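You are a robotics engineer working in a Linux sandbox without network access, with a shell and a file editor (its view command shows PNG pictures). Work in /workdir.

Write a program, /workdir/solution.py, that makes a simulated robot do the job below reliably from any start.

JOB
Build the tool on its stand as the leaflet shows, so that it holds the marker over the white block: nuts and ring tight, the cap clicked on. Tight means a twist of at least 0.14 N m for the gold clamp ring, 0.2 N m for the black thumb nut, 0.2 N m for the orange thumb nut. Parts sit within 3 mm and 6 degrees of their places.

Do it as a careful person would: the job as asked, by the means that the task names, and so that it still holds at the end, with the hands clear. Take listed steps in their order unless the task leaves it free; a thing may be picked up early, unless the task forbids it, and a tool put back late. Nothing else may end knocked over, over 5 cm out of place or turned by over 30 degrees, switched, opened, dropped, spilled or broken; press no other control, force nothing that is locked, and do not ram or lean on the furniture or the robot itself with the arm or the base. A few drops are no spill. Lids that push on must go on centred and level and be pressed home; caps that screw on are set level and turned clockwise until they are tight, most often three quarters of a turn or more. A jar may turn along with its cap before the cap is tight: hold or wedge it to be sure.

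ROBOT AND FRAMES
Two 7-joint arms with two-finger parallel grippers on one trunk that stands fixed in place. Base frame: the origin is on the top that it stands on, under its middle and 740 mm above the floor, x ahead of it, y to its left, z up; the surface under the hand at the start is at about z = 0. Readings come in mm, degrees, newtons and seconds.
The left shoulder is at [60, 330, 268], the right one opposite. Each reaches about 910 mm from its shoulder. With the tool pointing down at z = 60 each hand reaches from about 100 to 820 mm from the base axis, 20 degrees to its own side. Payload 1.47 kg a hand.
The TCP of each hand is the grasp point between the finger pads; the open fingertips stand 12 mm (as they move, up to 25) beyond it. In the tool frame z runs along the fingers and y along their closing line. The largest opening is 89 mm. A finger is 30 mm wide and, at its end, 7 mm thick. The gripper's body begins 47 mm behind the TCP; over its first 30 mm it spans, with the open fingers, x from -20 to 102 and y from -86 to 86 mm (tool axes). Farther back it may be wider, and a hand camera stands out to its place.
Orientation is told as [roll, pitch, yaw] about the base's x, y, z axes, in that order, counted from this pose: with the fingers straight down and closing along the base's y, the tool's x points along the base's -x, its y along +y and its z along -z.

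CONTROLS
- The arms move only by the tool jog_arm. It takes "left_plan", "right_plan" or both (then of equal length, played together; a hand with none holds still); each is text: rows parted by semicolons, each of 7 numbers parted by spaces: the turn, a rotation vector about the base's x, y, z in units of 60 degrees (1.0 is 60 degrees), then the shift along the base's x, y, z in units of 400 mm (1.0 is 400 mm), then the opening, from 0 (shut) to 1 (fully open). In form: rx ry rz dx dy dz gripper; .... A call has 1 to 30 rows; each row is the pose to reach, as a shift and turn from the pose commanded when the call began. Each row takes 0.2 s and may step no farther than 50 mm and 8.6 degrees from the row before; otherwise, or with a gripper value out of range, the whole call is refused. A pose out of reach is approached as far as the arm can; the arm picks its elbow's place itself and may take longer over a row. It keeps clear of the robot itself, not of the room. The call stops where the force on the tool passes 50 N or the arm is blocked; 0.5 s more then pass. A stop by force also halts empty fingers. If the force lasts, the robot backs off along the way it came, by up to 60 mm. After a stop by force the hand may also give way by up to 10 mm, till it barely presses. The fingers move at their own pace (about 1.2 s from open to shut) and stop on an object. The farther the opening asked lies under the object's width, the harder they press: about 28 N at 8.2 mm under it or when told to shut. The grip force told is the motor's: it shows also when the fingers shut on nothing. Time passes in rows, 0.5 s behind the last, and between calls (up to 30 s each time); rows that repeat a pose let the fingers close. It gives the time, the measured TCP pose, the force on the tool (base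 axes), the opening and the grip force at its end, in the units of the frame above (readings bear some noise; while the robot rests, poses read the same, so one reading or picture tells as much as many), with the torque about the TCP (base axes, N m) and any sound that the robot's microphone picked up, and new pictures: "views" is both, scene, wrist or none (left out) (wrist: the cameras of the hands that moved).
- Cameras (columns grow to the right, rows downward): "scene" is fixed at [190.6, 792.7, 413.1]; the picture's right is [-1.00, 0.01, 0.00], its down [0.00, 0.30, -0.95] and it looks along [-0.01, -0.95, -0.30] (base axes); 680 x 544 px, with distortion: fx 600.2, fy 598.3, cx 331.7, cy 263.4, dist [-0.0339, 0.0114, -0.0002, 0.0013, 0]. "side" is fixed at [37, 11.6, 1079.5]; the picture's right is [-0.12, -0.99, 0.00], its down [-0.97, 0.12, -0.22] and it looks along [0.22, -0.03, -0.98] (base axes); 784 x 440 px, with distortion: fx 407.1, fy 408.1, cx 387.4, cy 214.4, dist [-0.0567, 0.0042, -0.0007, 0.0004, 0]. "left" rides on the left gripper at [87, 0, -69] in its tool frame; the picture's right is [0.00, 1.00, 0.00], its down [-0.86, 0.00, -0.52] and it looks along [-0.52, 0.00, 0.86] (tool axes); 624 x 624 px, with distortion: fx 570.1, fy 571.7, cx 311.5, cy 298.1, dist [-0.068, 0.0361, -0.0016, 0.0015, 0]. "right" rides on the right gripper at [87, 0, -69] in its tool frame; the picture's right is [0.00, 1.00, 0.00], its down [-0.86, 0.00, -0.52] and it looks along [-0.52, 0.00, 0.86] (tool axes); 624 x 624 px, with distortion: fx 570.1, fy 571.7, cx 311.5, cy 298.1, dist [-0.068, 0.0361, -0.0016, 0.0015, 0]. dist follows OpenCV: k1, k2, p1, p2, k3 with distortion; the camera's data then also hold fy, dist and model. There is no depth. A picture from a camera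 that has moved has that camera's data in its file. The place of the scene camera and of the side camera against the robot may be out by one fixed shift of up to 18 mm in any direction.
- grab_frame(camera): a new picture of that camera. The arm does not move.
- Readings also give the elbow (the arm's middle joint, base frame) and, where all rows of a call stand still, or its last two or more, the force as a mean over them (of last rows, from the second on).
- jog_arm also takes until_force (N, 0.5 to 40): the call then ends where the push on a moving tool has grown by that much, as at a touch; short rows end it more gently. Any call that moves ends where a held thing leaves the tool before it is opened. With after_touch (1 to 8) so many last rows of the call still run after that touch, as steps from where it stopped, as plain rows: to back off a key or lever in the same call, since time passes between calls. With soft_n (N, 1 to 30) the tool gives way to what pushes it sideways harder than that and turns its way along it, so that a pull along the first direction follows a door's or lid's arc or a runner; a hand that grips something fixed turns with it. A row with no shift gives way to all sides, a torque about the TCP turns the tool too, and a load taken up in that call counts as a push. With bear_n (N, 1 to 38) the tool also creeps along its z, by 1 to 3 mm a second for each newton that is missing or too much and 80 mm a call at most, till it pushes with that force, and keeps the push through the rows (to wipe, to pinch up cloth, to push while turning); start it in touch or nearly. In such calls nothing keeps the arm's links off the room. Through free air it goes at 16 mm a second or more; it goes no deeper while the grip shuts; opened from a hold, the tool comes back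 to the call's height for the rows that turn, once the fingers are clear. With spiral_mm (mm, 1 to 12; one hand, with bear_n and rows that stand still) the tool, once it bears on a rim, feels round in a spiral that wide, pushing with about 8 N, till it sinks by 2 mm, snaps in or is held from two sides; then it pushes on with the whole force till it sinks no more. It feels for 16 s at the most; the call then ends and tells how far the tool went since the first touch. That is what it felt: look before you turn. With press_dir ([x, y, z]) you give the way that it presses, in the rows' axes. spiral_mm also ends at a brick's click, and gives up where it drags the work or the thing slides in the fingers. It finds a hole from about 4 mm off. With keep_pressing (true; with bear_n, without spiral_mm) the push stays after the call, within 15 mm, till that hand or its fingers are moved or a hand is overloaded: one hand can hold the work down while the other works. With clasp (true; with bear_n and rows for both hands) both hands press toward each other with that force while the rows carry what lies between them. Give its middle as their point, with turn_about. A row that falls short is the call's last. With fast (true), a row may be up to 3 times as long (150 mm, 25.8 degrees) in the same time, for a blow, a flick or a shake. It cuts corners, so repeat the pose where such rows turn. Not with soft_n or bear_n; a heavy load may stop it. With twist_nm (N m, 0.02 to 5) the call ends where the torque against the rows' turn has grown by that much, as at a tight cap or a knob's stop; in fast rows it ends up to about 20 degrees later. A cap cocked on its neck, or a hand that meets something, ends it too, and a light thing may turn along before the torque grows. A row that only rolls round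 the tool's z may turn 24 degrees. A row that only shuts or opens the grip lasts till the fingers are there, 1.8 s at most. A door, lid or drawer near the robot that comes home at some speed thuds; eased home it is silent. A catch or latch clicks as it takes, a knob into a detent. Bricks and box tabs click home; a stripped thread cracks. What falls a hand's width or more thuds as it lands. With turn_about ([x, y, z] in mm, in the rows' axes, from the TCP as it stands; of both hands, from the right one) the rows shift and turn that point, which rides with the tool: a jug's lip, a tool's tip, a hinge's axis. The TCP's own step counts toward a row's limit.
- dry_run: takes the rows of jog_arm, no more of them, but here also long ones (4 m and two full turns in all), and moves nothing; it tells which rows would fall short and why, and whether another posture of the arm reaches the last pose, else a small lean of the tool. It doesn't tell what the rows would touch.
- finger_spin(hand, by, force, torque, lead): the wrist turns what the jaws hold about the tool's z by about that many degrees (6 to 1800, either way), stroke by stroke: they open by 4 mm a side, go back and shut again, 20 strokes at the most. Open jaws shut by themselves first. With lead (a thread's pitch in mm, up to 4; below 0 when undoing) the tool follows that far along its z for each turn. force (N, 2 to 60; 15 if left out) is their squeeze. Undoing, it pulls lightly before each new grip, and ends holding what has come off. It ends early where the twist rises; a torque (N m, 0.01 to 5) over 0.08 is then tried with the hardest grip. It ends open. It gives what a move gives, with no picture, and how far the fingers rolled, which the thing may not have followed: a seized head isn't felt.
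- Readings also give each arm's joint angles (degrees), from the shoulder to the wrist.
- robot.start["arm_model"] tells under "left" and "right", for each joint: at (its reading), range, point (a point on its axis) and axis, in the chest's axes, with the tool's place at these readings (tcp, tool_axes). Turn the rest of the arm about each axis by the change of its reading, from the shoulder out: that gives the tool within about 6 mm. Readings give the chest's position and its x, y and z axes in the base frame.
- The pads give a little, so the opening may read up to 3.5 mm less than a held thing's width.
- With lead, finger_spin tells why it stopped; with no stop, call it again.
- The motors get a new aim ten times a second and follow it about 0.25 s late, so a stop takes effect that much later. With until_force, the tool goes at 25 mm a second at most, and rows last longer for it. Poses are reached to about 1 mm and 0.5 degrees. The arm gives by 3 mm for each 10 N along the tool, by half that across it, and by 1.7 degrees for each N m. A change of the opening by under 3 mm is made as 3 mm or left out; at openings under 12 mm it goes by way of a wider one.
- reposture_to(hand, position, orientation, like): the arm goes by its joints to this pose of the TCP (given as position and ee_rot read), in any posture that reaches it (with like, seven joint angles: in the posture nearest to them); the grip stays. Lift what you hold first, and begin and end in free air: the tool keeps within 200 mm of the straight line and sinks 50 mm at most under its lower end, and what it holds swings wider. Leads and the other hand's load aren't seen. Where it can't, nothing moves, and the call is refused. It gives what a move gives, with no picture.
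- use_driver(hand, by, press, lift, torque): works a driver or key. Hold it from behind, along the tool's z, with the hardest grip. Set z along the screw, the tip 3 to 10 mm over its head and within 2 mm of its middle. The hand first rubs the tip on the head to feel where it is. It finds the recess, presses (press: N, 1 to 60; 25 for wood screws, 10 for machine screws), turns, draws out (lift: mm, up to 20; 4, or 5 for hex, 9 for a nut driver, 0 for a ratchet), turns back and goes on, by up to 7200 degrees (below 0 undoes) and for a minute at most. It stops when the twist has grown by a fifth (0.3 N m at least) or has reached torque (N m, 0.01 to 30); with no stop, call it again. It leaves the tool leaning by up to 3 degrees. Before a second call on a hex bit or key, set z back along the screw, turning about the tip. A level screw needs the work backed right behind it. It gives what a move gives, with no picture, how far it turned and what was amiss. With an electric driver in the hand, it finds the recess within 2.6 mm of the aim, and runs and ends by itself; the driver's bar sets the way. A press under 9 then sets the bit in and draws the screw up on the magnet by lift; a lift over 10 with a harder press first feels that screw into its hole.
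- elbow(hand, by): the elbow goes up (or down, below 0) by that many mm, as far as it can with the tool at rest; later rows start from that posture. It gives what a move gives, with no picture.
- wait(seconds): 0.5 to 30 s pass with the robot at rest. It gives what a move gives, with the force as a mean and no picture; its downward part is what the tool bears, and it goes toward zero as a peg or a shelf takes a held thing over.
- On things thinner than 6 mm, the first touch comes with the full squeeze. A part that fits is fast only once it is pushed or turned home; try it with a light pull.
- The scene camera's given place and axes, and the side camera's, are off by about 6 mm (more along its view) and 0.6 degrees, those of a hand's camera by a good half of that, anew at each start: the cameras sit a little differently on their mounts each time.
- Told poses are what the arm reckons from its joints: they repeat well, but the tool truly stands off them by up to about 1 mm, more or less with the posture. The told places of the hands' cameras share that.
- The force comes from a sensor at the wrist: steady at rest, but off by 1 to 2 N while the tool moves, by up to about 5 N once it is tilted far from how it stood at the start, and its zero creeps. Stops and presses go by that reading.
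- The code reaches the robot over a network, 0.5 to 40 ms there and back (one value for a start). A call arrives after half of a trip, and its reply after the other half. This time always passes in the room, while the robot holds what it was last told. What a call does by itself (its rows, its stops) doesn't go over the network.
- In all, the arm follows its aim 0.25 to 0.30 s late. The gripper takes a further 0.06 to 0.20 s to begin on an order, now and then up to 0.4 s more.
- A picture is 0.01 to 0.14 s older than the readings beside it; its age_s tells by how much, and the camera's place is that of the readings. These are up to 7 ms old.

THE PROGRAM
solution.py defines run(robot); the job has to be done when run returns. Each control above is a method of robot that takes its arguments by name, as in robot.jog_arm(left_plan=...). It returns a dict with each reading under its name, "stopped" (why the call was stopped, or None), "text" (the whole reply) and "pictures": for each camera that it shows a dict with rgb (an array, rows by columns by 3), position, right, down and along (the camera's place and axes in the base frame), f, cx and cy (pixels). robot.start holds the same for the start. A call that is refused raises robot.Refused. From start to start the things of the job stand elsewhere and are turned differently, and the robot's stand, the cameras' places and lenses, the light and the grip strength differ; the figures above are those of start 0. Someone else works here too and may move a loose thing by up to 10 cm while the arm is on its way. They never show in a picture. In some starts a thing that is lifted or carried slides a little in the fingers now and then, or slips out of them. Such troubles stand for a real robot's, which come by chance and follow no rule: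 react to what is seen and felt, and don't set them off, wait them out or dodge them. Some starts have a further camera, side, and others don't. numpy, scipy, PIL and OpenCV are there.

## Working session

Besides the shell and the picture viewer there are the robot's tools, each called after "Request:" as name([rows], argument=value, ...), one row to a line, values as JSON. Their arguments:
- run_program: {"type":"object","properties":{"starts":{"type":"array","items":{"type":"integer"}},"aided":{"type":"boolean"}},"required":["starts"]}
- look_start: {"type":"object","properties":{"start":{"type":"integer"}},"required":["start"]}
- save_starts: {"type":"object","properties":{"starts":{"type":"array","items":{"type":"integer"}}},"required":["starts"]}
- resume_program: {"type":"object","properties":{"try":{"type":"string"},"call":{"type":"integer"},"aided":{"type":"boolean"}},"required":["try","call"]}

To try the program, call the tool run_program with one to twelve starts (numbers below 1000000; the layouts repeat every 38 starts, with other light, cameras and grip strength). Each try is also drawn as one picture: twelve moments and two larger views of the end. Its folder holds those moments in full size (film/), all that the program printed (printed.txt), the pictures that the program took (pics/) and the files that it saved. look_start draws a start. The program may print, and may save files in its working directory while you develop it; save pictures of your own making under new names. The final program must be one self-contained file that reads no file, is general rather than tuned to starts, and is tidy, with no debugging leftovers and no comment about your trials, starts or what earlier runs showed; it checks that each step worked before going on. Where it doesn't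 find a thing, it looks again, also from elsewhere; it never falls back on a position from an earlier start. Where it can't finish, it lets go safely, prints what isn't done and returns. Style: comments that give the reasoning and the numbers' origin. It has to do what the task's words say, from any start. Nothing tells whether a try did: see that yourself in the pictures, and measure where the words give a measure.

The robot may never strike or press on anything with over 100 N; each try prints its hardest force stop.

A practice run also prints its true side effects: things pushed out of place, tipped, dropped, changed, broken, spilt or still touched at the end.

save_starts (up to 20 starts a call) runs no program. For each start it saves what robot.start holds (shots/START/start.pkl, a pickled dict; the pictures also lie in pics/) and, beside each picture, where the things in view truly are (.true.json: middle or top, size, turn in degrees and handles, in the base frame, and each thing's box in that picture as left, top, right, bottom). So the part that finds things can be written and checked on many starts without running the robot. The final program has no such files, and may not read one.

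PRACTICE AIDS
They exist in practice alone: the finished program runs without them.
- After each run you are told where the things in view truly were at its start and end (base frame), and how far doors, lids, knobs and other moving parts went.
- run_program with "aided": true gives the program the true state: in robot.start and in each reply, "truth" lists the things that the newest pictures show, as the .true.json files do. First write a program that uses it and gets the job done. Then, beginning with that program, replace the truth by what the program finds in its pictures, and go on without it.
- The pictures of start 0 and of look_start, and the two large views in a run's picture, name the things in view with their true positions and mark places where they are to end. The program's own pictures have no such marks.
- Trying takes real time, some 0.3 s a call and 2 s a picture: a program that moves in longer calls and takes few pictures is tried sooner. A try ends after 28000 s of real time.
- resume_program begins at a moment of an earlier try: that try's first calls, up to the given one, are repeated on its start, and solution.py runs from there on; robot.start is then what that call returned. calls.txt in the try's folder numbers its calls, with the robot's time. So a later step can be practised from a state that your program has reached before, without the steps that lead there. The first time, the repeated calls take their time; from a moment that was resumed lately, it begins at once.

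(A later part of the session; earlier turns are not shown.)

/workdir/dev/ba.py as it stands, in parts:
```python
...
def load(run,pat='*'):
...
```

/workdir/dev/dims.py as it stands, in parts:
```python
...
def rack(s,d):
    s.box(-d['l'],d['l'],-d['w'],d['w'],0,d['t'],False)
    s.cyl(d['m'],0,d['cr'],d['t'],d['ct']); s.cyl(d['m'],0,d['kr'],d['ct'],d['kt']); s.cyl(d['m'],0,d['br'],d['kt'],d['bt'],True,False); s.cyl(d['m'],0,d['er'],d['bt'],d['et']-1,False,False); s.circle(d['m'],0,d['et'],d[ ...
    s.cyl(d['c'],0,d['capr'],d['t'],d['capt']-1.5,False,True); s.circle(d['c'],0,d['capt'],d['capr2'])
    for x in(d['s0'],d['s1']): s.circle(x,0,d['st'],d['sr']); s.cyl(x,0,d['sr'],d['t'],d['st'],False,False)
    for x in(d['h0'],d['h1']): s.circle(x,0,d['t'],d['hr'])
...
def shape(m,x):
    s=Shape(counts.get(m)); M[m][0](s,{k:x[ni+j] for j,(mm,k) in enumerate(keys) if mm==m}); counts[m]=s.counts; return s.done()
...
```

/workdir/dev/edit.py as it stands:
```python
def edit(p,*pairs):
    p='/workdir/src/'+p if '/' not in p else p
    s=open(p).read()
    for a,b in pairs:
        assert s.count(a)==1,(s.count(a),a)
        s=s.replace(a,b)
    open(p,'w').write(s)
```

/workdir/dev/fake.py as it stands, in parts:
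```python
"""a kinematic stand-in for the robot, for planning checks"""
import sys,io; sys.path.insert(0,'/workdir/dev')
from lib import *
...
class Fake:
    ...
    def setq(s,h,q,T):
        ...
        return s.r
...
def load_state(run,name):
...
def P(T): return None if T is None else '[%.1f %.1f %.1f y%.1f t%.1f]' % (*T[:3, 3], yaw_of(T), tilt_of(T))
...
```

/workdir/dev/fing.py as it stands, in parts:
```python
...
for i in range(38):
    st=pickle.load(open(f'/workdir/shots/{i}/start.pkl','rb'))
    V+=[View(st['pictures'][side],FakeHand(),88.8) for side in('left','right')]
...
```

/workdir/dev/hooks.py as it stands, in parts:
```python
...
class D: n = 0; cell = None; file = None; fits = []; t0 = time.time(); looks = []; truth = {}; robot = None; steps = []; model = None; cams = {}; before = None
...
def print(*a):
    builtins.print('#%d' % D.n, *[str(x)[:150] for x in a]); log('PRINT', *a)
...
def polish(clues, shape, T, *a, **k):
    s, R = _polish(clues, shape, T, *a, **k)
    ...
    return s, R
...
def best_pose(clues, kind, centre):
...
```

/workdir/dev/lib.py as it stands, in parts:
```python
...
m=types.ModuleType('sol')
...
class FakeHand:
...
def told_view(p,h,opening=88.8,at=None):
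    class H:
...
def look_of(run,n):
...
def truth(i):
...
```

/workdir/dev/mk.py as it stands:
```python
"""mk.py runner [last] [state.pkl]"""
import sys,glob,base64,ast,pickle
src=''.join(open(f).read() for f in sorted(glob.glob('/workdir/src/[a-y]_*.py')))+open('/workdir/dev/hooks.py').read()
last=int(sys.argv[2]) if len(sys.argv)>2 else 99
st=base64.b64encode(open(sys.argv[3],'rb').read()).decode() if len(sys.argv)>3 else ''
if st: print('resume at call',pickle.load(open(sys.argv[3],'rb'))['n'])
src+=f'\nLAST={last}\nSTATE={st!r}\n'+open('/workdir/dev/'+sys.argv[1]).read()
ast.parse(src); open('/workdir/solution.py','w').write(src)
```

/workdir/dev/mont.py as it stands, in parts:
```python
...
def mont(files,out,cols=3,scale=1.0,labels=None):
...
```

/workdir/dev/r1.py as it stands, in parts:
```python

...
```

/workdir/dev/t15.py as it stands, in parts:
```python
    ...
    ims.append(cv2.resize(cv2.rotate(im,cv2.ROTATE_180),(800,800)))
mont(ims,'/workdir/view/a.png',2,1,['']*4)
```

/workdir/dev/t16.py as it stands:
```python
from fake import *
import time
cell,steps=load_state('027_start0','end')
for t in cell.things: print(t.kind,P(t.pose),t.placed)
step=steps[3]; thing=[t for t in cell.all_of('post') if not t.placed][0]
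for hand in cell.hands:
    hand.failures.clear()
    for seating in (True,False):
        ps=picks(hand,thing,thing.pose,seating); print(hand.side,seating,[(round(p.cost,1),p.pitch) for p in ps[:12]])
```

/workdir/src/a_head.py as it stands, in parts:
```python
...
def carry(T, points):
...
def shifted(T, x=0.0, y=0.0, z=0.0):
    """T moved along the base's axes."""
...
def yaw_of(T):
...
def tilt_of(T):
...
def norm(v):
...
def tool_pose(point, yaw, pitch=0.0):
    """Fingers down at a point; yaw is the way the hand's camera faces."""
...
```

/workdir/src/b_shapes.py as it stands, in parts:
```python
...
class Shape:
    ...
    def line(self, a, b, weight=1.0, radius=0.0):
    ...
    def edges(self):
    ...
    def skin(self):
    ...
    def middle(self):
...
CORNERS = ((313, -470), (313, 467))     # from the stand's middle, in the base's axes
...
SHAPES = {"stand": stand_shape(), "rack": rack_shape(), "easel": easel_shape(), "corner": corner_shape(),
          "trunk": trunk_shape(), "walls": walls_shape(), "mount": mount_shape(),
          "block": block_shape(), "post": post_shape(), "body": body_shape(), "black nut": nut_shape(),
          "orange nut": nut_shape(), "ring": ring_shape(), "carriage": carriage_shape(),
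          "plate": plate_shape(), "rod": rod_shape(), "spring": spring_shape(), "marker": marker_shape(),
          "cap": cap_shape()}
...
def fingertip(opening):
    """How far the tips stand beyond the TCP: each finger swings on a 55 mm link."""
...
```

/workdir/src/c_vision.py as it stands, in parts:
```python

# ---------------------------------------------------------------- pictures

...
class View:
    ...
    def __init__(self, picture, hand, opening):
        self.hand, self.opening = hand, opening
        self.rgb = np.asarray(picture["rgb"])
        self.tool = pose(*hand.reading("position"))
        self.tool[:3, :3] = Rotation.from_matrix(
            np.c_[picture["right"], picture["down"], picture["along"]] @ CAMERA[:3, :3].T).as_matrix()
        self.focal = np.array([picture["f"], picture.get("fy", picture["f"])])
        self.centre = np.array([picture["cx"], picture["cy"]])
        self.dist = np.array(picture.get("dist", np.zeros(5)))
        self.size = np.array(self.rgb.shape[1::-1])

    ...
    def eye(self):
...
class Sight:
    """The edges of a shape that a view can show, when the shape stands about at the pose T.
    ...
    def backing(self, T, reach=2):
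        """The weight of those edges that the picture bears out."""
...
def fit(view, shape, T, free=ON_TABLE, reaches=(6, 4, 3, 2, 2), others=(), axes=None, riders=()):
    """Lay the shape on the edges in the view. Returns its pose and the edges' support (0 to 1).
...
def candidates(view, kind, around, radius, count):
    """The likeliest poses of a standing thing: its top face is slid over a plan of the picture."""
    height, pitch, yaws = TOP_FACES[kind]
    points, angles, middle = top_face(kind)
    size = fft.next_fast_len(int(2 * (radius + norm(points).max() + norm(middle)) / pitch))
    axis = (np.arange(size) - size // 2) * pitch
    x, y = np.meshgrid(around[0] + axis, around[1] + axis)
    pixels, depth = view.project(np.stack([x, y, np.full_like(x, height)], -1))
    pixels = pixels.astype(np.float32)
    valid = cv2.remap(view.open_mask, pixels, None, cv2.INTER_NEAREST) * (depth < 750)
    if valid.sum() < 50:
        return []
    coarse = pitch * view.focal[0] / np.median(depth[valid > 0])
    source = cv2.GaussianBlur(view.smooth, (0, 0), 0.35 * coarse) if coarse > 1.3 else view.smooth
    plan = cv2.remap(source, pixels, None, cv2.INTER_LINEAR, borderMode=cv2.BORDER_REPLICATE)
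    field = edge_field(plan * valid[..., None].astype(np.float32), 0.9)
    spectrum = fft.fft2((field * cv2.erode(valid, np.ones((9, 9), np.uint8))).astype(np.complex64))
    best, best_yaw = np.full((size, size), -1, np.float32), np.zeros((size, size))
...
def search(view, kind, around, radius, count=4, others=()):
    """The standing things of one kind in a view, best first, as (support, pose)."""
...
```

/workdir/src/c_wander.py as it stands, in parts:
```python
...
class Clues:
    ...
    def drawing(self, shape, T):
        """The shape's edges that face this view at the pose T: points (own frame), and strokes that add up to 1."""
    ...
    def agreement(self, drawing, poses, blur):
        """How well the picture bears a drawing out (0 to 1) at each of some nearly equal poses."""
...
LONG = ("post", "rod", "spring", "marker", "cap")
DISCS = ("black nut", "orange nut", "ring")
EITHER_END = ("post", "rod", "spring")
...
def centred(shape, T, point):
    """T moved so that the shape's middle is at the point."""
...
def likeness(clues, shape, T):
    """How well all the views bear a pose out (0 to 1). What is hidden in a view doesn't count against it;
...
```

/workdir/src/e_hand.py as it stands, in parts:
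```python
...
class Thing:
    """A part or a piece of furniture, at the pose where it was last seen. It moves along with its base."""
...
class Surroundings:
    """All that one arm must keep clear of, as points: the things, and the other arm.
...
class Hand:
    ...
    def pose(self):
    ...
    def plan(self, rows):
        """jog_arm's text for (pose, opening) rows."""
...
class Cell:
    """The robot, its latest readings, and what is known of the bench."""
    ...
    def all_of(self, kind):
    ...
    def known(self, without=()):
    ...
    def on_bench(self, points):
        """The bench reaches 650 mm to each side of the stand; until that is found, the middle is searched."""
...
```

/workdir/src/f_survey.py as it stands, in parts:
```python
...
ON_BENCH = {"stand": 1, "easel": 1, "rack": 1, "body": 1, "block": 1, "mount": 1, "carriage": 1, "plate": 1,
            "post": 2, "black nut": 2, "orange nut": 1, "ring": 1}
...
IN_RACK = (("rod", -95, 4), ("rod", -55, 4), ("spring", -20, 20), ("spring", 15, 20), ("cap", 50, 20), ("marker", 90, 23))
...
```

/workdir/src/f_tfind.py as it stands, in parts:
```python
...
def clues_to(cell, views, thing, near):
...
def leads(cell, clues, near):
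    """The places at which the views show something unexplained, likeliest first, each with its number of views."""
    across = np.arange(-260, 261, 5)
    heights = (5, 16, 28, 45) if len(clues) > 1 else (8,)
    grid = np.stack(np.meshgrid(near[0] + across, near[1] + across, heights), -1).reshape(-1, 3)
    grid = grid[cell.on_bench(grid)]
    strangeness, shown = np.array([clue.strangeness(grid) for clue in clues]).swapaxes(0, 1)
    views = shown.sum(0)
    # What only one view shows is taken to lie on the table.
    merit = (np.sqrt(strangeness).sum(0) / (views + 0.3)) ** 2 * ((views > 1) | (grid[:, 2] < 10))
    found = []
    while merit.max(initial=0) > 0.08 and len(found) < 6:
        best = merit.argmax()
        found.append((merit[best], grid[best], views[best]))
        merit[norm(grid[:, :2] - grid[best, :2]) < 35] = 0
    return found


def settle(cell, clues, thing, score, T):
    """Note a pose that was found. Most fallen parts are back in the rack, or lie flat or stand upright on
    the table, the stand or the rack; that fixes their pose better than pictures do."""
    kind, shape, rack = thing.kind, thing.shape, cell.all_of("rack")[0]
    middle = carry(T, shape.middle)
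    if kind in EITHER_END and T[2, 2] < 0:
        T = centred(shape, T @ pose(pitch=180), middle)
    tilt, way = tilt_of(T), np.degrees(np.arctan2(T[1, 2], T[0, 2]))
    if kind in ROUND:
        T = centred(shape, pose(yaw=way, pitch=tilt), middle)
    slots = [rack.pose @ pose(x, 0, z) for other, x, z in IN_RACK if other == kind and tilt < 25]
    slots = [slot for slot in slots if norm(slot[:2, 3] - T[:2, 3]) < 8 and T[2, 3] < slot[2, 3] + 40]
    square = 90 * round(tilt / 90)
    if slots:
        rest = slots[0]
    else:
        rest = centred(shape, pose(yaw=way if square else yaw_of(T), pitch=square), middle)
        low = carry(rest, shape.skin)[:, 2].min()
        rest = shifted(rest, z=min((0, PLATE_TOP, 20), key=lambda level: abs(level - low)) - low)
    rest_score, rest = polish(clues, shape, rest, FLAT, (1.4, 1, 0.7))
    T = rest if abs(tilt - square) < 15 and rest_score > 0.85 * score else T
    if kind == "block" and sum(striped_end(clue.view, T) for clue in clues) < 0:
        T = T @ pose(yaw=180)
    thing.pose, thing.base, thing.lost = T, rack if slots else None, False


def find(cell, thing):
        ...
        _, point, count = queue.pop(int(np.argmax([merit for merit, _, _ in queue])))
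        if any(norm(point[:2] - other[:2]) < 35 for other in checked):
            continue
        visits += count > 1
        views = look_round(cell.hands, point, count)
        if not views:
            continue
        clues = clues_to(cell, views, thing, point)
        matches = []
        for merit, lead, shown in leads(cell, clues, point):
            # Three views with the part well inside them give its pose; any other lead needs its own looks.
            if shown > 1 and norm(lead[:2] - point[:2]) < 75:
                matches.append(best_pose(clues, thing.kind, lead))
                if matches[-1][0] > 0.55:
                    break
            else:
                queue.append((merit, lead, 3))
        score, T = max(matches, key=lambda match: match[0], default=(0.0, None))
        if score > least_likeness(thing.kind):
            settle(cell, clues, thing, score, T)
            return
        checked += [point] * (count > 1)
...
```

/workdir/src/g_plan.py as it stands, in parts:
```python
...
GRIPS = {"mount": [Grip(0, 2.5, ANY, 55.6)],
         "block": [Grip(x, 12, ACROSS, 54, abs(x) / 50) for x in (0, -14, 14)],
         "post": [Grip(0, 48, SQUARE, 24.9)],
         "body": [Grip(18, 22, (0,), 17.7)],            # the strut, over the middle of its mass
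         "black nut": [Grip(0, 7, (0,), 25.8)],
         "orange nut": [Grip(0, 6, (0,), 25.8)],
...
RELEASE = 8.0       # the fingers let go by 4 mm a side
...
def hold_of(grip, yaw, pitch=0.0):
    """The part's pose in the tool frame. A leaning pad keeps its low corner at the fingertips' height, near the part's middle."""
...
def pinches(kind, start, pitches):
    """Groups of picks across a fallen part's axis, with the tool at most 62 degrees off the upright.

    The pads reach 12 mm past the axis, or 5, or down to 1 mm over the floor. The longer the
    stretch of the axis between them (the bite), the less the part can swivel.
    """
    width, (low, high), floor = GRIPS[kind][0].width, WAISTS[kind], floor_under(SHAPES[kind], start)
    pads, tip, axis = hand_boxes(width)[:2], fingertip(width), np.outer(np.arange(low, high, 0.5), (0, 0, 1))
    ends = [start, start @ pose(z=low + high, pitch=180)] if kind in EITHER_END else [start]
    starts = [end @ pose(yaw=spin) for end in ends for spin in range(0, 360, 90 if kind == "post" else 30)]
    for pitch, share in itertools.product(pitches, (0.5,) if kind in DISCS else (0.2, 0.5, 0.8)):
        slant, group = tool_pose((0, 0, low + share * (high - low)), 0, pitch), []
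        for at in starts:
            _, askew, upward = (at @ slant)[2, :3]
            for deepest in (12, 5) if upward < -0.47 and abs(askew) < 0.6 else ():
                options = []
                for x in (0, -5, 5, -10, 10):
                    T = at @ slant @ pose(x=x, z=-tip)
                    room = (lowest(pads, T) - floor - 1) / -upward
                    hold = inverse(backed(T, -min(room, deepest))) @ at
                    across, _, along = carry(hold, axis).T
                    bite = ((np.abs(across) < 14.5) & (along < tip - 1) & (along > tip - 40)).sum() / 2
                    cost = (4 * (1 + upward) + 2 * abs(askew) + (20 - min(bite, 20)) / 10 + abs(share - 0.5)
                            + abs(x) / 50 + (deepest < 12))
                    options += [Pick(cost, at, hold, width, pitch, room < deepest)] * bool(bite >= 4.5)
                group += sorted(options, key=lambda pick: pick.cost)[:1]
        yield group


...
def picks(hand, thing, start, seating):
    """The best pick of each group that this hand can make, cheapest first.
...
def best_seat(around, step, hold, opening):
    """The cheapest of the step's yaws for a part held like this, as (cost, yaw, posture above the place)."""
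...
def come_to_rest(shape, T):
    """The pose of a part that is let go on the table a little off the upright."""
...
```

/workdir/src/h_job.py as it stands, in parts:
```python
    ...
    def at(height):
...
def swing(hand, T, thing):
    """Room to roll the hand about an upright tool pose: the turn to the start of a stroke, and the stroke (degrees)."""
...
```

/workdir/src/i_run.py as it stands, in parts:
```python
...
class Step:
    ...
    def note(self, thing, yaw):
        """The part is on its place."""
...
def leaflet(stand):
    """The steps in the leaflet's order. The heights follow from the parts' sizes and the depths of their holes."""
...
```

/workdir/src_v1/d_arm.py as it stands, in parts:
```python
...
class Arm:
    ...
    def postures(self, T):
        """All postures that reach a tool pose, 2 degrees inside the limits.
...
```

```bash
cd /workdir; python - <<'E'
import sys; sys.path.insert(0,'dev')
from lib import *
import collections
for i in range(38):
    T=truth(i); c=collections.Counter(k for k,_,_ in T)
    print(i,len(T),os.path.exists(f'shots/{i}/pics/000_side.png'),[k for k,n in {**ON_BENCH,'rod':2,'spring':2,'marker':1,'cap':1}.items() if k not in('stand','easel','rack') and c[k]<n])
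E
```

```text
0 16 True ['cap']
1 16 True ['cap']
2 16 True ['cap']
3 16 True ['cap']
4 16 True ['cap']
5 16 True ['cap']
6 16 True ['cap']
7 16 True ['cap']
8 16 True ['cap']
9 16 True ['cap']
10 16 True ['cap']
11 16 True ['cap']
12 16 True ['cap']
13 16 True ['cap']
14 16 True ['cap']
15 16 True ['cap']
16 16 True ['cap']
17 16 True ['cap']
18 16 True ['cap']
19 16 True ['cap']
20 16 True ['cap']
21 16 True ['cap']
22 16 True ['cap']
23 16 True ['cap']
24 16 True ['cap']
25 16 True ['orange nut']
26 16 True ['cap']
27 16 True ['cap']
28 16 True ['cap']
29 16 True ['cap']
30 16 True ['cap']
31 16 True ['cap']
32 16 True ['cap']
33 16 True ['cap']
34 16 True ['cap']
35 16 True ['cap']
36 16 True ['cap']
37 16 True ['cap']
```

```bash
cd /workdir; cat > dev/layouts.py <<'E'
"""approximate layouts of all 38 starts from the truth and the side camera -> dev/layouts.pkl"""
import glob,types,pickle,json,sys
sys.path.insert(0,'/workdir/dev')
import lib
from lib import *
src=open('/workdir/src/c_vision.py').read().replace('depth < 750','depth < 1750')
exec(src,m.__dict__)
class Side(m.View):
    def __init__(s,p):
        s.rgb=np.asarray(p['rgb']); s.cam=np.eye(4); s.cam[:3,:3]=Rotation.from_matrix(np.c_[p['right'],p['down'],p['along']]).as_matrix(); s.cam[:3,3]=p['position']
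        s.focal=np.array([p['f'],p.get('fy',p['f'])]); s.centre=np.array([p['cx'],p['cy']]); s.dist=np.array(p['dist']); s.size=np.array(s.rgb.shape[1::-1])
        s.open_mask=np.ones(s.rgb.shape[:2],np.uint8)
    camera=property(lambda s:s.cam)
    def behind_fingers(s,p): return np.zeros(len(p),bool)
out={}
for i in range(38):
    st=pickle.load(open(f'/workdir/shots/{i}/start.pkl','rb')); v=Side(st['pictures']['side']); T=truth(i)
    rods=[c for k,c,y in T if k=='rod']; mk=[c for k,c,y in T if k=='marker'][0]
    far=max(rods,key=lambda c:norm(c-mk)); d=(mk-far)[:2]; yaw=np.degrees(np.arctan2(d[1],d[0])); rack=pose(*mk[:2],0,yaw)@pose(-90)
    offs=[]
    for k,c,y in T+[('rack',rack[:3,3],yaw)]:
        if k in('rack','block','body','mount'):
            r=m.search(v,k,c[:2],25)
            if r and r[0][0]>.5: offs.append((carry(r[0][1],SHAPES[k].middle)-c)[:2])
    off=np.median(offs,0) if offs else np.zeros(2)
    s=m.candidates(v,'stand',(290,0),330,2); e=m.candidates(v,'easel',(s[0][0][0,3]+230,s[0][0][1,3]),150,1)
    er=m.search(v,'easel',(s[0][0][0,3]+230,s[0][0][1,3]),200)
    S=shifted(s[0][0],*-off); E=shifted(er[0][1],*-off) if er else None
    print(i,off.round(),len(offs),S[:2,3].round(),round(yaw_of(S)),None if E is None else ((E[:2,3]-S[:2,3]).round(),round(yaw_of(E))), e and (e[0][0][:2,3]-off-S[:2,3]).round())
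    out[i]=dict(stand=S,easel=E,rack=rack,truth=T)
pickle.dump(out,open('/workdir/dev/layouts.pkl','wb'))
E
python dev/layouts.py; for i in 1 2 3 4 5 6 7 8 9 10; do grep -h "^stand \[\|^easel \[" runs/017_start$i/log.txt | tr '\n' ' '; echo; done
```

```text
0 [-9. -0.] 3 [290. -63.] -90 (array([187., 127.]), 4) [188. 120.]
1 [ 8. 13.] 3 [288. 134.] -90 (array([251., 118.]), -1) [251. 114.]
stand [290.47 135.73  -0.  ] -90.0 easel [535.42 231.03  -0.  ] -0.78 
stand [289.21 235.37   0.  ] -89.63 easel [522.   182.13   0.  ] -2.5 
stand [291.27  35.89   0.  ] -90.09 easel [525.14 136.04  -0.  ] -2.17 
stand [240.31 186.08  -0.  ] -90.02 easel [444.46 257.88  -0.  ] -6.83 
stand [288.56 -64.62  -0.  ] -89.95 easel [526.7   53.75   0.  ] -2.12 
stand [290.5  135.63   0.  ] -90.01 easel [512.27 138.3   -0.  ] 0.76 
stand [ 289.14 -165.85   -0.  ] -89.99 easel [505.71 -57.89  -0.  ] -1.24 
stand [295.42  34.07   0.  ] -89.87 easel [506.9  139.29   0.  ] -2.39 
stand [ 239.66 -113.28    0.  ] -90.09 easel [464.36 -37.99  -0.  ] -2.88 
stand [ 288.8  -263.82   -0.  ] -89.97 easel [ 503.79 -284.86    0.  ] 5.06 Traceback (most recent call last):
  File "/workdir/dev/layouts.py", line 26, in <module>
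    s=m.candidates(v,'stand',(290,0),330,2); e=m.candidates(v,'easel',(s[0][0][0,3]+230,s[0][0][1,3]),150,1)
                                                                       ~^^^
IndexError: list index out of range
```

```bash
cd /workdir; python - <<'E'
import re
s=open('dev/layouts.py').read()
a=s.index("    s=m.candidates(v,'stand'"); b=s.index("pickle.dump(out")
s=s[:a]+'''    v2=Side(st['pictures']['scene']); hands=[told_view(st['pictures'][h],FakeHand()) for h in('left','right')]
    opts=[]
    for x in (240,290):
        for y in range(-314,340,50):
            S=pose(x,y,0,-90); th=Thing('stand',S)
            if any(norm(np.maximum(np.abs(carry(inverse(S),c)[:2])-(160,65),0))<1 for k,c,_ in T): continue
            sc=0
            for w,o in ((v,off),(v2,(0,0))):
                F,sup=m.fit(w,SHAPES['stand'],shifted(S,*o),reaches=(8,5,3,2)); sc+=sup*(norm(F[:2,3]-S[:2,3])<25)*m.Sight(w,SHAPES['stand'],F).share
            opts.append((sc,x,y))
    opts.sort(reverse=True); S=pose(*opts[0][1:],0,-90)
    best=(-1,None)
    for ex in range(180,262,8):
        for ey in range(-160,161,16):
            for yaw in (-6,-3,0,3,6):
                E=pose(S[0,3]+ex,S[1,3]+ey,0,yaw); sc=m.Sight(v,SHAPES['easel'],shifted(E,*off)).backing(shifted(E,*off),3)
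                if sc>best[0] and not any(carry(inverse(E),c)[0]>-15 and abs(carry(inverse(E),c)[1])<225 for k,c,_ in T): best=(sc,E)
    E=best[1]
    print(i,[(round(a,2),b,c) for a,b,c in opts[:2]],None if E is None else (E[:2,3].round(),round(yaw_of(E))),flush=True)
    out[i]=dict(stand=S,easel=E,rack=rack,truth=T)
'''+s[b:]
open('dev/layouts.py','w').write(s)
E
time python dev/layouts.py
```

```text
0 [(np.float64(1.53), 290, -64), (np.float64(0.85), 290, -14)] (array([478.,  80.]), -3)
1 [(np.float64(1.14), 290, 136), (np.float64(0.83), 290, 86)] (array([526., 232.]), -6)
2 [(np.float64(1.4), 290, 236), (np.float64(1.22), 290, 186)] (array([518., 172.]), -3)
3 [(np.float64(1.14), 290, 36), (np.float64(0.74), 290, -14)] (array([542., 132.]), -3)
4 [(np.float64(1.4), 240, 186), (np.float64(0.79), 240, 136)] (array([452., 266.]), -6)
5 [(np.float64(0.75), 290, -64), (np.float64(0.5), 290, -214)] (array([534.,  80.]), -3)
6 [(np.float64(1.23), 290, 136), (np.float64(0.88), 290, 86)] (array([518., 136.]), 3)
7 [(np.float64(0.97), 290, -164), (np.float64(0.55), 290, -114)] (array([502., -36.]), 0)
8 [(np.float64(1.36), 290, 36), (np.float64(1.09), 290, -14)] (array([510., 148.]), -3)
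9 [(np.float64(0.94), 240, -164), (np.float64(0.83), 240, -114)] (array([484., -20.]), -3)
10 [(np.float64(1.22), 290, -264), (np.float64(0.62), 290, -214)] (array([ 510., -296.]), 6)
11 [(np.float64(1.28), 290, -14), (np.float64(0.69), 290, 36)] (array([518., -14.]), 3)
12 [(np.float64(1.29), 290, 36), (np.float64(0.71), 290, -14)] (array([510., 116.]), 0)
13 [(np.float64(1.22), 290, 236), (np.float64(0.74), 290, 186)] (array([494., 252.]), -3)
14 [(np.float64(1.59), 290, 36), (np.float64(0.78), 290, -14)] (array([510., 148.]), -6)
15 [(np.float64(1.61), 240, -114), (np.float64(0.93), 240, -164)] (array([460., -50.]), -3)
16 [(np.float64(1.37), 290, -64), (np.float64(0.8), 290, -14)] (array([534., -64.]), 0)
17 [(np.float64(1.28), 290, 36), (np.float64(0.84), 290, 86)] (array([510., 100.]), 0)
18 [(np.float64(1.24), 290, 36), (np.float64(0.73), 290, 86)] (array([534.,  36.]), 0)
19 [(np.float64(1.47), 290, -64), (np.float64(0.92), 290, -114)] (array([502.,  48.]), 6)
20 [(np.float64(1.76), 290, -64), (np.float64(0.89), 290, -14)] (array([486., -16.]), -3)
21 [(np.float64(1.38), 290, -64), (np.float64(0.85), 290, -114)] (array([502.,  16.]), -3)
22 [(np.float64(1.47), 290, 36), (np.float64(1.09), 290, -14)] (array([502., 116.]), 3)
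23 [(np.float64(1.36), 290, 36), (np.float64(0.9), 290, -14)] (array([526.,  52.]), 0)
24 [(np.float64(1.68), 290, 36), (np.float64(0.81), 290, -14)] (array([518., 148.]), 0)
25 [(np.float64(1.04), 290, -14), (np.float64(0.9), 290, -64)] (array([526.,  82.]), 0)
26 [(np.float64(1.36), 240, -14), (np.float64(1.08), 240, -64)] (array([460.,  98.]), 3)
27 [(np.float64(0.84), 290, -64), (np.float64(0.75), 290, -114)] (array([502., -96.]), -6)
28 [(np.float64(1.27), 290, 136), (np.float64(0.98), 290, 186)] (array([526., 264.]), 3)
29 [(np.float64(1.21), 290, 136), (np.float64(0.99), 290, 86)] (array([534., 136.]), 3)
30 [(np.float64(1.61), 290, -264), (np.float64(1.11), 290, -214)] (array([ 486., -136.]), -3)
31 [(np.float64(1.05), 290, 136), (np.float64(0.82), 290, 86)] (array([502., 152.]), 3)
32 [(np.float64(0.97), 290, 136), (np.float64(0.75), 290, 86)] (array([510., 200.]), 3)
33 [(np.float64(1.4), 290, -64), (np.float64(0.78), 290, -14)] (array([534.,  32.]), 0)
34 [(np.float64(1.26), 290, 136), (np.float64(1.02), 290, 86)] (array([518., 248.]), 3)
35 [(np.float64(1.3), 290, 36), (np.float64(0.94), 290, -14)] (array([494., 132.]), 0)
36 [(np.float64(1.37), 290, 86), (np.float64(1.05), 290, 36)] (array([510., 150.]), 3)
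37 [(np.float64(1.48), 290, 36), (np.float64(0.85), 290, -14)] (array([486.,   4.]), 3)
real	1m25.512s
user	1m25.408s
sys	0m0.140s
```

```bash
cd /workdir; python - <<'E'
import sys; sys.path.insert(0,'dev')
from lib import *
L=pickle.load(open('dev/layouts.pkl','rb')); L[9]['stand'][1,3]=-114; pickle.dump(L,open('dev/layouts.pkl','wb'))
for k,c,y in L[2]['truth']: print(k,c,y,SHAPES[k].middle.round(1))
E
cat dev/edit.py
python - <<'E'
import pickle,glob
import numpy as np
for f in sorted(glob.glob('/workdir/runs/023_start*/drops.pkl')):
    try: D=pickle.load(open(f,'rb'))
    except Exception as e: print(f,e); continue
    print(f[14:26],[ (d['kind'], d['true'] and (d['true']['tilt'],int(d['true']['centre'][2]))) for d in D][:20]); 
print(D[0].keys())
E
```

```text
mount [ 365. -215.   17.] 157.0 [ 0.   0.  16.6]
block [ 156. -117.   21.] 103.0 [ 0.   0.  20.1]
post [290. 628.  38.] 110.0 [ 0.   0.  37.5]
post [401. 285.  38.] 70.0 [ 0.   0.  37.5]
body [193. 468.  54.] -140.0 [-0.1  0.  52.8]
rod [428. 110.  52.] -105.0 [ 0.   0.  47.5]
spring [410.  39.  37.] -105.0 [ 0.  0. 17.]
rod [418.  72.  52.] -105.0 [ 0.   0.  47.5]
spring [401.   5.  37.] -105.0 [ 0.  0. 17.]
carriage [110.  27.  18.] 158.0 [-0.1  0.  18. ]
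plate [142. 199.   6.] -121.0 [0. 0. 6.]
marker [381. -67.  84.] -105.0 [ 0.   0.  60.2]
black nut [422. 534.   8.] -114.0 [0.  0.  7.2]
black nut [449. 226.   8.] -165.0 [0.  0.  7.2]
orange nut [428. 461.   8.] -166.0 [0.  0.  7.2]
ring [278. -11.   8.] 79.0 [0.  0.  7.2]
def edit(p,*pairs):
    p='/workdir/src/'+p if '/' not in p else p
    s=open(p).read()
    for a,b in pairs:
        assert s.count(a)==1,(s.count(a),a)
        s=s.replace(a,b)
    open(p,'w').write(s)
023_start1/d [('post', (90, 13)), ('rod', (103, 13)), ('spring', (30, 40)), ('marker', (91, 7)), ('cap', None), ('rod', (6, 51)), ('spring', (90, 5)), ('post', (90, 13)), ('black nut', (0, 8)), ('orange nut', (0, 8)), ('plate', (0, 6)), ('carriage', (0, 18)), ('mount', (0, 17)), ('body', (0, 54))]
023_start10/ [('post', (90, 13)), ('rod', (7, 51)), ('spring', (90, 25)), ('marker', (91, 7)), ('cap', None), ('rod', (90, 3)), ('spring', (91, 25)), ('post', (0, 38)), ('black nut', (180, 8)), ('ring', (90, 14)), ('plate', (0, 6)), ('mount', (0, 17)), ('block', (0, 21)), ('body', (0, 54))]
023_start3/d [('rod', (12, 55)), ('spring', (0, 37)), ('marker', (0, 84)), ('cap', None), ('rod', (90, 23)), ('spring', (0, 37)), ('black nut', (0, 8)), ('ring', (0, 8)), ('orange nut', (0, 8)), ('plate', (0, 6)), ('carriage', (0, 18)), ('mount', (0, 17)), ('body', (0, 54))]
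023_start4/d [('post', (0, 38)), ('rod', (79, 12)), ('spring', (90, 25)), ('marker', (118, 33)), ('cap', None), ('rod', (109, 18)), ('spring', (0, 37)), ('post', (0, 38)), ('ring', (0, 8)), ('orange nut', (90, 13)), ('carriage', (0, 18)), ('mount', (0, 17)), ('body', (0, 54))]
023_start5/d [('post', (90, 13)), ('rod', (82, 21)), ('spring', (90, 5)), ('marker', (91, 7)), ('cap', None), ('rod', (5, 51)), ('spring', (90, 5)), ('post', (90, 13)), ('black nut', (0, 8)), ('ring', (180, 8)), ('orange nut', (0, 8)), ('plate', (0, 6)), ('carriage', (0, 18)), ('mount', (0, 17)), ('block', (0, 21))]
023_start7/d [('post', (0, 38)), ('rod', (7, 51)), ('spring', (90, 5)), ('marker', (91, 6)), ('rod', (111, 19)), ('spring', (0, 37)), ('post', (90, 13)), ('black nut', (0, 8)), ('ring', (151, 13)), ('orange nut', (0, 8)), ('plate', (0, 6)), ('carriage', (0, 18)), ('block', (0, 21)), ('body', (0, 54))]
dict_keys(['kind', 'mode', 'at', 'start', 'true', 'looks', 'side', 'mount', 'things'])
```

```bash
cd /workdir; cat > dev/mc.py <<'E'
"""mc.py mode layouts...: offline planning over layouts; mode n = nominal, d = with drops"""
from fake import *
import time
L=pickle.load(open('/workdir/dev/layouts.pkl','rb'))
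def make(i):
    cell=Cell(Fake(i)); d=L[i]; S=d['stand']
    cell.things+=[Thing('stand',S),Thing('easel',d['easel']),Thing('rack',d['rack']),Thing('walls',pose(*S[:2,3]))]+[Thing('corner',pose(*(S[:2,3]+c))) for c in CORNERS]
    rack=cell.all_of('rack')[0]
    cell.things+=[Thing(k,rack.pose@pose(x,0,z),rack) for k,x,z in IN_RACK]
    cell.things+=[Thing(k,pose(*c[:2],0,y)) for k,c,y in d['truth'] if k in ON_BENCH]
    if not cell.all_of('orange nut'): cell.things.append(Thing('orange nut',shifted(cell.all_of('ring')[0].pose,0,60)))
    return cell,leaflet(cell.stand)
def dropped(cell,thing,rng):
    kind,shape=thing.kind,thing.shape
    pts=np.concatenate([carry(t.pose,t.shape.skin) for t in cell.known(without=[thing])]); tree=cKDTree(pts[:,:2])
    while True:
        c=thing.middle[:2]+rng.normal(size=2)*(70 if kind in DISCS else 30 if kind in LONG else 15); yaw=rng.uniform(0,360)
        if not cell.on_bench(np.array([[*c,0]]))[0]: continue
        if kind in LONG:
            r=GRIPS[kind][0].width/2; half=shape.middle[2]; s=np.linspace(-half,half,41); d=pose(yaw=yaw)[:2,0]
            h=np.array([pts[k,2].max(initial=0) for k in tree.query_ball_point(c+s[:,None]*d,max(r,2.5))])
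            if h.max()>32: continue
            z,slope=max((h[a]+(h[b]-h[a])*(0-s[a])/(s[b]-s[a]),(h[b]-h[a])/(s[b]-s[a])) for a in range(20) for b in range(21,41))
            if abs(slope)>.7: continue
            return centred(shape,pose(yaw=yaw,pitch=90-np.degrees(np.arctan(slope))),np.r_[c,z+r])
        T=pose(yaw=yaw,pitch=rng.choice([0,0,0,90,180]) if kind in DISCS else 0)
        T=centred(shape,T,np.r_[c,0]); T=shifted(T,z=-carry(T,shape.skin)[:,2].min())
        h=np.array([pts[k,2].max(initial=0) for k in tree.query_ball_point(carry(T,shape.skin[::3])[:,:2],4)])
        if h.max()<1: return T
        if h.max()-h.min()<1 and h.max()<21: return shifted(T,z=h.max())
def chain(cell,step,only=None):
    out=[]
    for _ in range(4):
        t0=time.time(); cost,thing,pick,spot=plan(cell,step,[(t,t.pose) for t in cell.all_of(step.kind) if not t.placed and (only is None or t is only)])
        if pick is None: return out+['NONE(%.0fs)'%(time.time()-t0)],None,None
        out.append('%s%.1f'%(pick.hand.side[0],cost)+('/%d'%pick.pitch if pick.pitch else '')+('(%.0fs)'%(time.time()-t0) if time.time()-t0>8 else ''))
        if spot is None: return out,thing,pick
        thing.pose,thing.base=come_to_rest(thing.shape,spot),None
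    return out+['LOOP'],None,None
def stroke_of(cell,step,holds,opening):
    opts=[(*best_seat(Surroundings(h,[step.thing],later=True),step,hold,opening),h,hold) for h in cell.hands for hold in holds]
    c,yaw,q,h,hold=min(opts,key=lambda o:o[0])
    if yaw is None: return 'NOROOM'
    if not step.torque: return '%.1f'%c
    T=step.thing.pose@pose(yaw=yaw)@inverse(hold); Q=h.arm.postures(T); cell.robot.setq(h.side,Q[norm(Q-q).argmin()],T); cell.readings=cell.robot.r
    keep=m.Surroundings.__init__.__defaults__; m.Surroundings.__init__.__defaults__=((),True,0.0)
    try: return '%s%.1f:%d'%(h.side[0],c,swing(h,T,step.thing)[1])
    except Trouble: return 'NOSWING'
    finally: m.Surroundings.__init__.__defaults__=keep
if __name__=='__main__':
  mode=sys.argv[1]
  for i in map(int,sys.argv[2:]):
    cell,steps=make(i); rng=np.random.default_rng(i+int(os.environ.get('SEED',0))); line=[]
    for k,step in enumerate(steps):
        if mode=='d':
            thing=[t for t in cell.all_of(step.kind) if not t.placed][0]; keep=thing.pose,thing.base
            thing.pose=T=dropped(cell,thing,rng); thing.base=None
            out,th,pick=chain(cell,step,thing); thing.pose,thing.base=keep
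            print('D',i,k,step.kind,P(T),' '.join(out),flush=True)
            if th is None or float(out[0][1:].split('/')[0].split('(')[0])>14: pickle.dump(T,open(f'/tmp/mc_{i}_{k}_{os.environ.get("SEED",0)}.pkl','wb'))
        else:
            out,thing,pick=chain(cell,step)
            thing=thing or [t for t in cell.all_of(step.kind) if not t.placed][0]
        step.note(thing,0)
        if mode=='n':
            if step.torque: out.append('T'+stroke_of(cell,step,[hold_of(GRIPS[step.kind][0],0)],GRIPS[step.kind][0].width+RELEASE))
            if step.presses: out.append('P'+stroke_of(cell,step,[inverse(tool_pose((0,0,thing.shape.edges[:,2].max()+fingertip(0)),0))],0))
            if step.truing and step.kind!='ring': out.append('U'+stroke_of(cell,step.truing[1],step.truing[2],step.truing[3]+RELEASE))
            line.append(step.kind[:3]+' '+','.join(out))
    if mode=='n': print('N',i,' | '.join(line),flush=True)
E
time python dev/mc.py n 2; time python dev/mc.py d 2
```

```text
N 2 mou l1.0 | blo r2.0 | pos l1.5 | pos l1.4 | bod l6.7/-15,l0.0 | bla l0.9,Tl0.9:180 | bla l1.5,Tl1.5:45,U0.0 | rod l0.5,P0.5 | rod r0.8,P0.5 | car l7.5/-30,l0.7 | spr l1.0 | spr l1.2 | pla l8.7/30,l0.3 | ora l0.7,Tl0.7:180 | mar l0.6,P0.0 | rin r0.8,Tr0.8:60 | cap l0.8,P0.0
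D 2 0 mount [367.8 -222.8 0.0 y-66.9 t0.0] l1.0
D 2 1 block [119.4 -90.0 0.0 y-97.7 t0.0] r1.3
D 2 2 post [286.1 614.2 12.4 y108.4 t90.0] l3.1/60
D 2 3 post [362.4 284.0 12.4 y45.0 t90.0] l4.7/60
D 2 4 body [188.1 456.2 0.0 y152.2 t0.0] l8.5
D 2 5 black nut [415.1 572.2 0.0 y-114.1 t0.0] l0.9
D 2 6 black nut [386.5 284.9 0.0 y-176.0 t0.0] l1.5
D 2 7 rod [458.1 80.9 23.0 y97.1 t90.0] l2.7/90
D 2 8 rod [457.3 177.1 3.8 y-110.2 t71.4] l5.2/90
D 2 9 carriage [112.1 43.1 0.0 y-54.3 t0.0] NONE(0s)
D 2 10 spring [432.5 49.6 25.2 y-173.0 t90.0] l6.3/90
D 2 11 spring [440.3 -34.1 13.6 y157.7 t63.0] l6.9/90
D 2 12 plate [145.6 226.0 0.0 y-61.4 t0.0] l8.0/-30 l0.3
D 2 13 orange nut [356.3 415.5 12.9 y123.7 t90.0] l9.1/-30 l0.7
D 2 14 marker [362.2 -137.6 6.1 y14.0 t90.0] l3.0/90
D 2 15 ring [350.4 -110.3 -0.5 y-36.8 t0.0] r1.7
D 2 16 cap [407.7 -22.4 37.1 y170.5 t121.3] l7.8/-105 l3.4/75
real	0m17.251s
user	0m17.357s
sys	0m0.048s

real	0m26.660s
user	0m26.651s
sys	0m0.052s
```

```bash
cd /workdir; python - <<'E'
import sys; sys.path.insert(0,'dev')
from edit import edit
edit('f_tfind.py',("heights = (5, 16, 28, 45) if len(clues) > 1 else (8,)","heights = (5, 16, 28, 45, 70, 100) if len(clues) > 1 else (8,)"))
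edit('g_plan.py',("""    The pads reach 12 mm past the axis, or 5, or down to 1 mm over the floor. The longer the
    stretch of the axis between them (the bite), the less the part can swivel.
""","""    The pads reach 12 mm past the axis, or 5, or down to 1 mm over the floor; a post's flat faces
    also give a hold short of the axis. The longer the stretch between the pads (the bite),
    the less the part can swivel.
"""),
("""    ends = [start, start @""","""    depths, flat = ((12, 5, -3), 9) if kind == "post" else ((12, 5), 0)
    ends = [start, start @"""),
("for deepest in (12, 5) if","for deepest in depths if"),
("(along < tip - 1)","(along < tip + flat - 1)"),
("+ abs(x) / 50 + (deepest < 12))","+ abs(x) / 50 + (12 - deepest) / 7)"))
E
cat > dev/t17.py <<'E'
from fake import *
cell,steps=load_state('027_start1','find685')
thing=cell.all_of('marker')[0]
views=[look_of('027_start1',n) for n in (688,690,692)]
last=np.r_[thing.middle[:2],10]
clues=clues_to(cell,views,thing,last)
for merit,lead,shown in leads(cell,clues,last):
    print(merit,lead,shown)
    if shown>1: s,T=best_pose(clues,'marker',lead); print('   ',s,P(T))
E
python dev/t17.py; python dev/t16.py | tail -4; (python dev/mc.py n $(seq 0 37) > /tmp/mc_n.txt 2>&1; python dev/mc.py d $(seq 0 37) > /tmp/mc_d.txt 2>&1) &
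```

```text
0.13437754 [ 268.94 -289.      5.  ] 1.0
0.09310068 [ 418.94 -204.    100.  ] 3.0
    0.36067165799886675 [418.1 -202.3 23.4 y61.6 t1.0]
0.0879112 [463.94 -99.    16.  ] 3.0
    0.10506892255673164 [484.8 -80.0 29.1 y-110.4 t60.1]
left True [(np.float64(4.8), 90), (np.float64(4.8), 90), (np.float64(5.6), 75), (np.float64(5.8), 75), (np.float64(14.1), 60)]
left False [(np.float64(4.8), -90), (np.float64(4.8), 90), (np.float64(4.8), 90), (np.float64(4.8), -90), (np.float64(5.6), -75), (np.float64(5.6), 105), (np.float64(5.6), 75), (np.float64(5.8), -105), (np.float64(5.8), -75), (np.float64(5.8), 105), (np.float64(5.8), 75), (np.float64(6.0), -105)]
right True [(np.float64(4.8), 90), (np.float64(4.8), 90), (np.float64(5.2), 75), (np.float64(5.4), 75), (np.float64(12.1), 60)]
right False [(np.float64(4.8), -90), (np.float64(4.8), 90), (np.float64(4.8), 90), (np.float64(4.8), -90), (np.float64(5.2), -105), (np.float64(5.2), 75), (np.float64(5.3), -75), (np.float64(5.3), 105), (np.float64(5.4), -105), (np.float64(5.4), 75), (np.float64(5.5), -75), (np.float64(5.5), 105)]
```

```bash
cd /workdir; cat >> dev/t17.py <<'E'
T=cell.all_of('rack')[0].pose@pose(90,0,23); shape=thing.shape
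s,T=polish(clues,shape,T); print(s,P(T))
for clue in clues:
    points, strokes = drawing = clue.drawing(shape, T)
    print(np.abs(strokes) @ clue.at(clue.mask, carry(T, points)), clue.agreement(drawing, T[None], 0.7)[0])
from mont import mont
mont([cv2.rotate((np.abs(c.field)*255).clip(0,255).astype(np.uint8)[...,None].repeat(3,2)//2+(1-c.mask)[...,None]*np.uint8(60),cv2.ROTATE_180)[:520,50:570] for c in clues],'/workdir/view/a.png',3,1,['']*3)
E
python dev/t17.py | tail -4
```

```text
0.36533720306835704 [418.2 -201.8 23.5 y-91.9 t0.8]
0.4962368594745753 0.31469587103181706
0.6178683473238825 0.4339597088820469
0.40603719048660364 0.312686119760217
```

```bash
cd /workdir; python - <<'E'
import sys; sys.path.insert(0,'dev')
from edit import edit
edit('f_tfind.py',
("""def settle(cell, clues, thing, score, T):""","""def slots_near(cell, kind, point, distance):
    \"\"\"The poses in which this kind of part stands in the rack, as far as they are near a point in plan.\"\"\"
    slots = [cell.all_of("rack")[0].pose @ pose(x, 0, z) for other, x, z in IN_RACK if other == kind]
    return [slot for slot in slots if norm(slot[:2, 3] - point[:2]) < distance]


def slot_of(cell, kind, T):
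    \"\"\"The slot of the rack that holds a part with this pose, or None.\"\"\"
    ends = [T, T @ pose(z=2 * SHAPES[kind].middle[2], pitch=180)][:1 + (kind in EITHER_END)]
    return next((slot for end in ends for slot in slots_near(cell, kind, end[:3, 3], 8)
                 if tilt_of(end) < 25 and end[2, 3] < slot[2, 3] + 40), None)


def settle(cell, clues, thing, score, T):"""),
("""    slots = [rack.pose @ pose(x, 0, z) for other, x, z in IN_RACK if other == kind and tilt < 25]
    slots = [slot for slot in slots if norm(slot[:2, 3] - T[:2, 3]) < 8 and T[2, 3] < slot[2, 3] + 40]
    square = 90 * round(tilt / 90)
    if slots:
        rest = slots[0]
    else:
""","""    rest = slot = slot_of(cell, kind, T)
    square = 90 * round(tilt / 90)
    if slot is None:
"""),
("thing.pose, thing.base, thing.lost = T, rack if slots else None, False","thing.pose, thing.base, thing.lost = T, None if slot is None else rack, False"),
("""        matches = []
        for merit, lead, shown in leads(cell, clues, point):
""","""        matches = []
        homes = [(1, carry(slot, thing.shape.middle), len(views)) for slot in slots_near(cell, thing.kind, point, 75)]
        for merit, lead, shown in homes + leads(cell, clues, point):
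"""),
("""                matches.append(best_pose(clues, thing.kind, lead))
""","""                score, T = best_pose(clues, thing.kind, lead)
                # The rack hides half of what stands in it, and a match just there is hardly chance.
                matches.append((score + 0.12 * (T is not None and slot_of(cell, thing.kind, T) is not None), T))
"""),
("settle(cell, clues, thing, score, T)\n            return","settle(cell, clues, thing, T)\n            return"),
("def settle(cell, clues, thing, score, T):","def settle(cell, clues, thing, T):"),
("rest_score > 0.85 * score else T","rest_score > 0.85 * likeness(clues, shape, T) else T"),
)
E
cat /tmp/mc_n.txt; python dev/mk.py r1.py 99
```

```text
N 0 mou r6.2/-15,r5.9/-15,r5.9/-15,r5.9/-15,LOOP | blo r2.8 | pos l0.1 | pos l7.1/-30,r4.2 | bod l1.2 | bla l0.6,Tl0.6:180 | bla l1.5,Tl1.2:45,U0.0 | rod l0.5,P0.5 | rod r0.8,P0.5 | car r2.4 | spr r1.0 | spr r1.2 | pla r1.1 | ora l0.7,Tr0.7:180 | mar r0.6,P0.0 | rin r7.1/-30,l6.7/-15,l0.8,Tl0.8:60 | cap r0.8,P0.0
```

```bash
cd /workdir; pkill -f mc.py; sleep 0.5; pkill -f mc.py; cat /tmp/mc_n.txt | cut -c1-400; cat > dev/t18.py <<'E'
from mc import *
cell,steps=make(0); step=steps[0]; thing=cell.all_of('mount')[0]; print(P(thing.pose))
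for k in range(2):
    for h in cell.hands:
        around=Surroundings(h,[thing],later=True)
        print(h.side,[(round(p.cost,1),round(best_seat(around,step,p.hold,p.width+RELEASE)[0],1)) for p in picks(h,thing,thing.pose,True)][:24])
    c,t,p,spot=plan(cell,step,[(thing,thing.pose)]); print(c,P(spot)); thing.pose=spot
E
python dev/t18.py
```

```text
N 0 mou r6.2/-15,r5.9/-15,r5.9/-15,r5.9/-15,LOOP | blo r2.8 | pos l0.1 | pos l7.1/-30,r4.2 | bod l1.2 | bla l0.6,Tl0.6:180 | bla l1.5,Tl1.2:45,U0.0 | rod l0.5,P0.5 | rod r0.8,P0.5 | car r2.4 | spr r1.0 | spr r1.2 | pla r1.1 | ora l0.7,Tr0.7:180 | mar r0.6,P0.0 | rin r7.1/-30,l6.7/-15,l0.8,Tl0.8:60 | cap r0.8,P0.0
[251.0 -329.0 0.0 y-27.0 t0.0]
left []
right [(7.7, 1.0), (7.7, 1.0), (7.7, 1.0), (7.7, 1.0), (7.7, 1.0), (7.7, 1.0), (7.7, 1.0), (7.7, 1.0), (7.7, 1.0), (7.7, 1.0), (7.7, 1.0), (7.8, 1.0), (7.8, 1.0), (7.8, 1.0), (7.8, 1.0), (7.8, 1.0), (7.8, 1.0), (7.8, 1.0), (7.8, 1.0), (7.8, 1.0), (7.9, 1.0), (8.2, 1.0), (8.2, 1.0), (8.2, 1.0)]
6.237496881605878 [260.0 -344.0 0.0 y-30.0 t0.0]
left []
right [(5.6, 1.0), (5.6, 1.0), (5.6, 1.0), (5.6, 1.0), (5.6, 1.0), (5.6, 1.0), (5.6, 1.0), (5.6, 1.0), (5.6, 1.0), (5.6, 1.0), (5.6, 1.0), (5.6, 1.0), (5.6, 1.0), (5.6, 1.0), (5.6, 1.0), (5.6, 1.0), (5.6, 1.0), (5.6, 1.0), (5.6, 1.0), (5.6, 1.0), (5.7, 1.0), (5.9, 1.0), (6.6, 1.0), (6.6, 1.0)]
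5.8994744435361515 [260.0 -344.0 0.0 y-30.0 t0.0]
```

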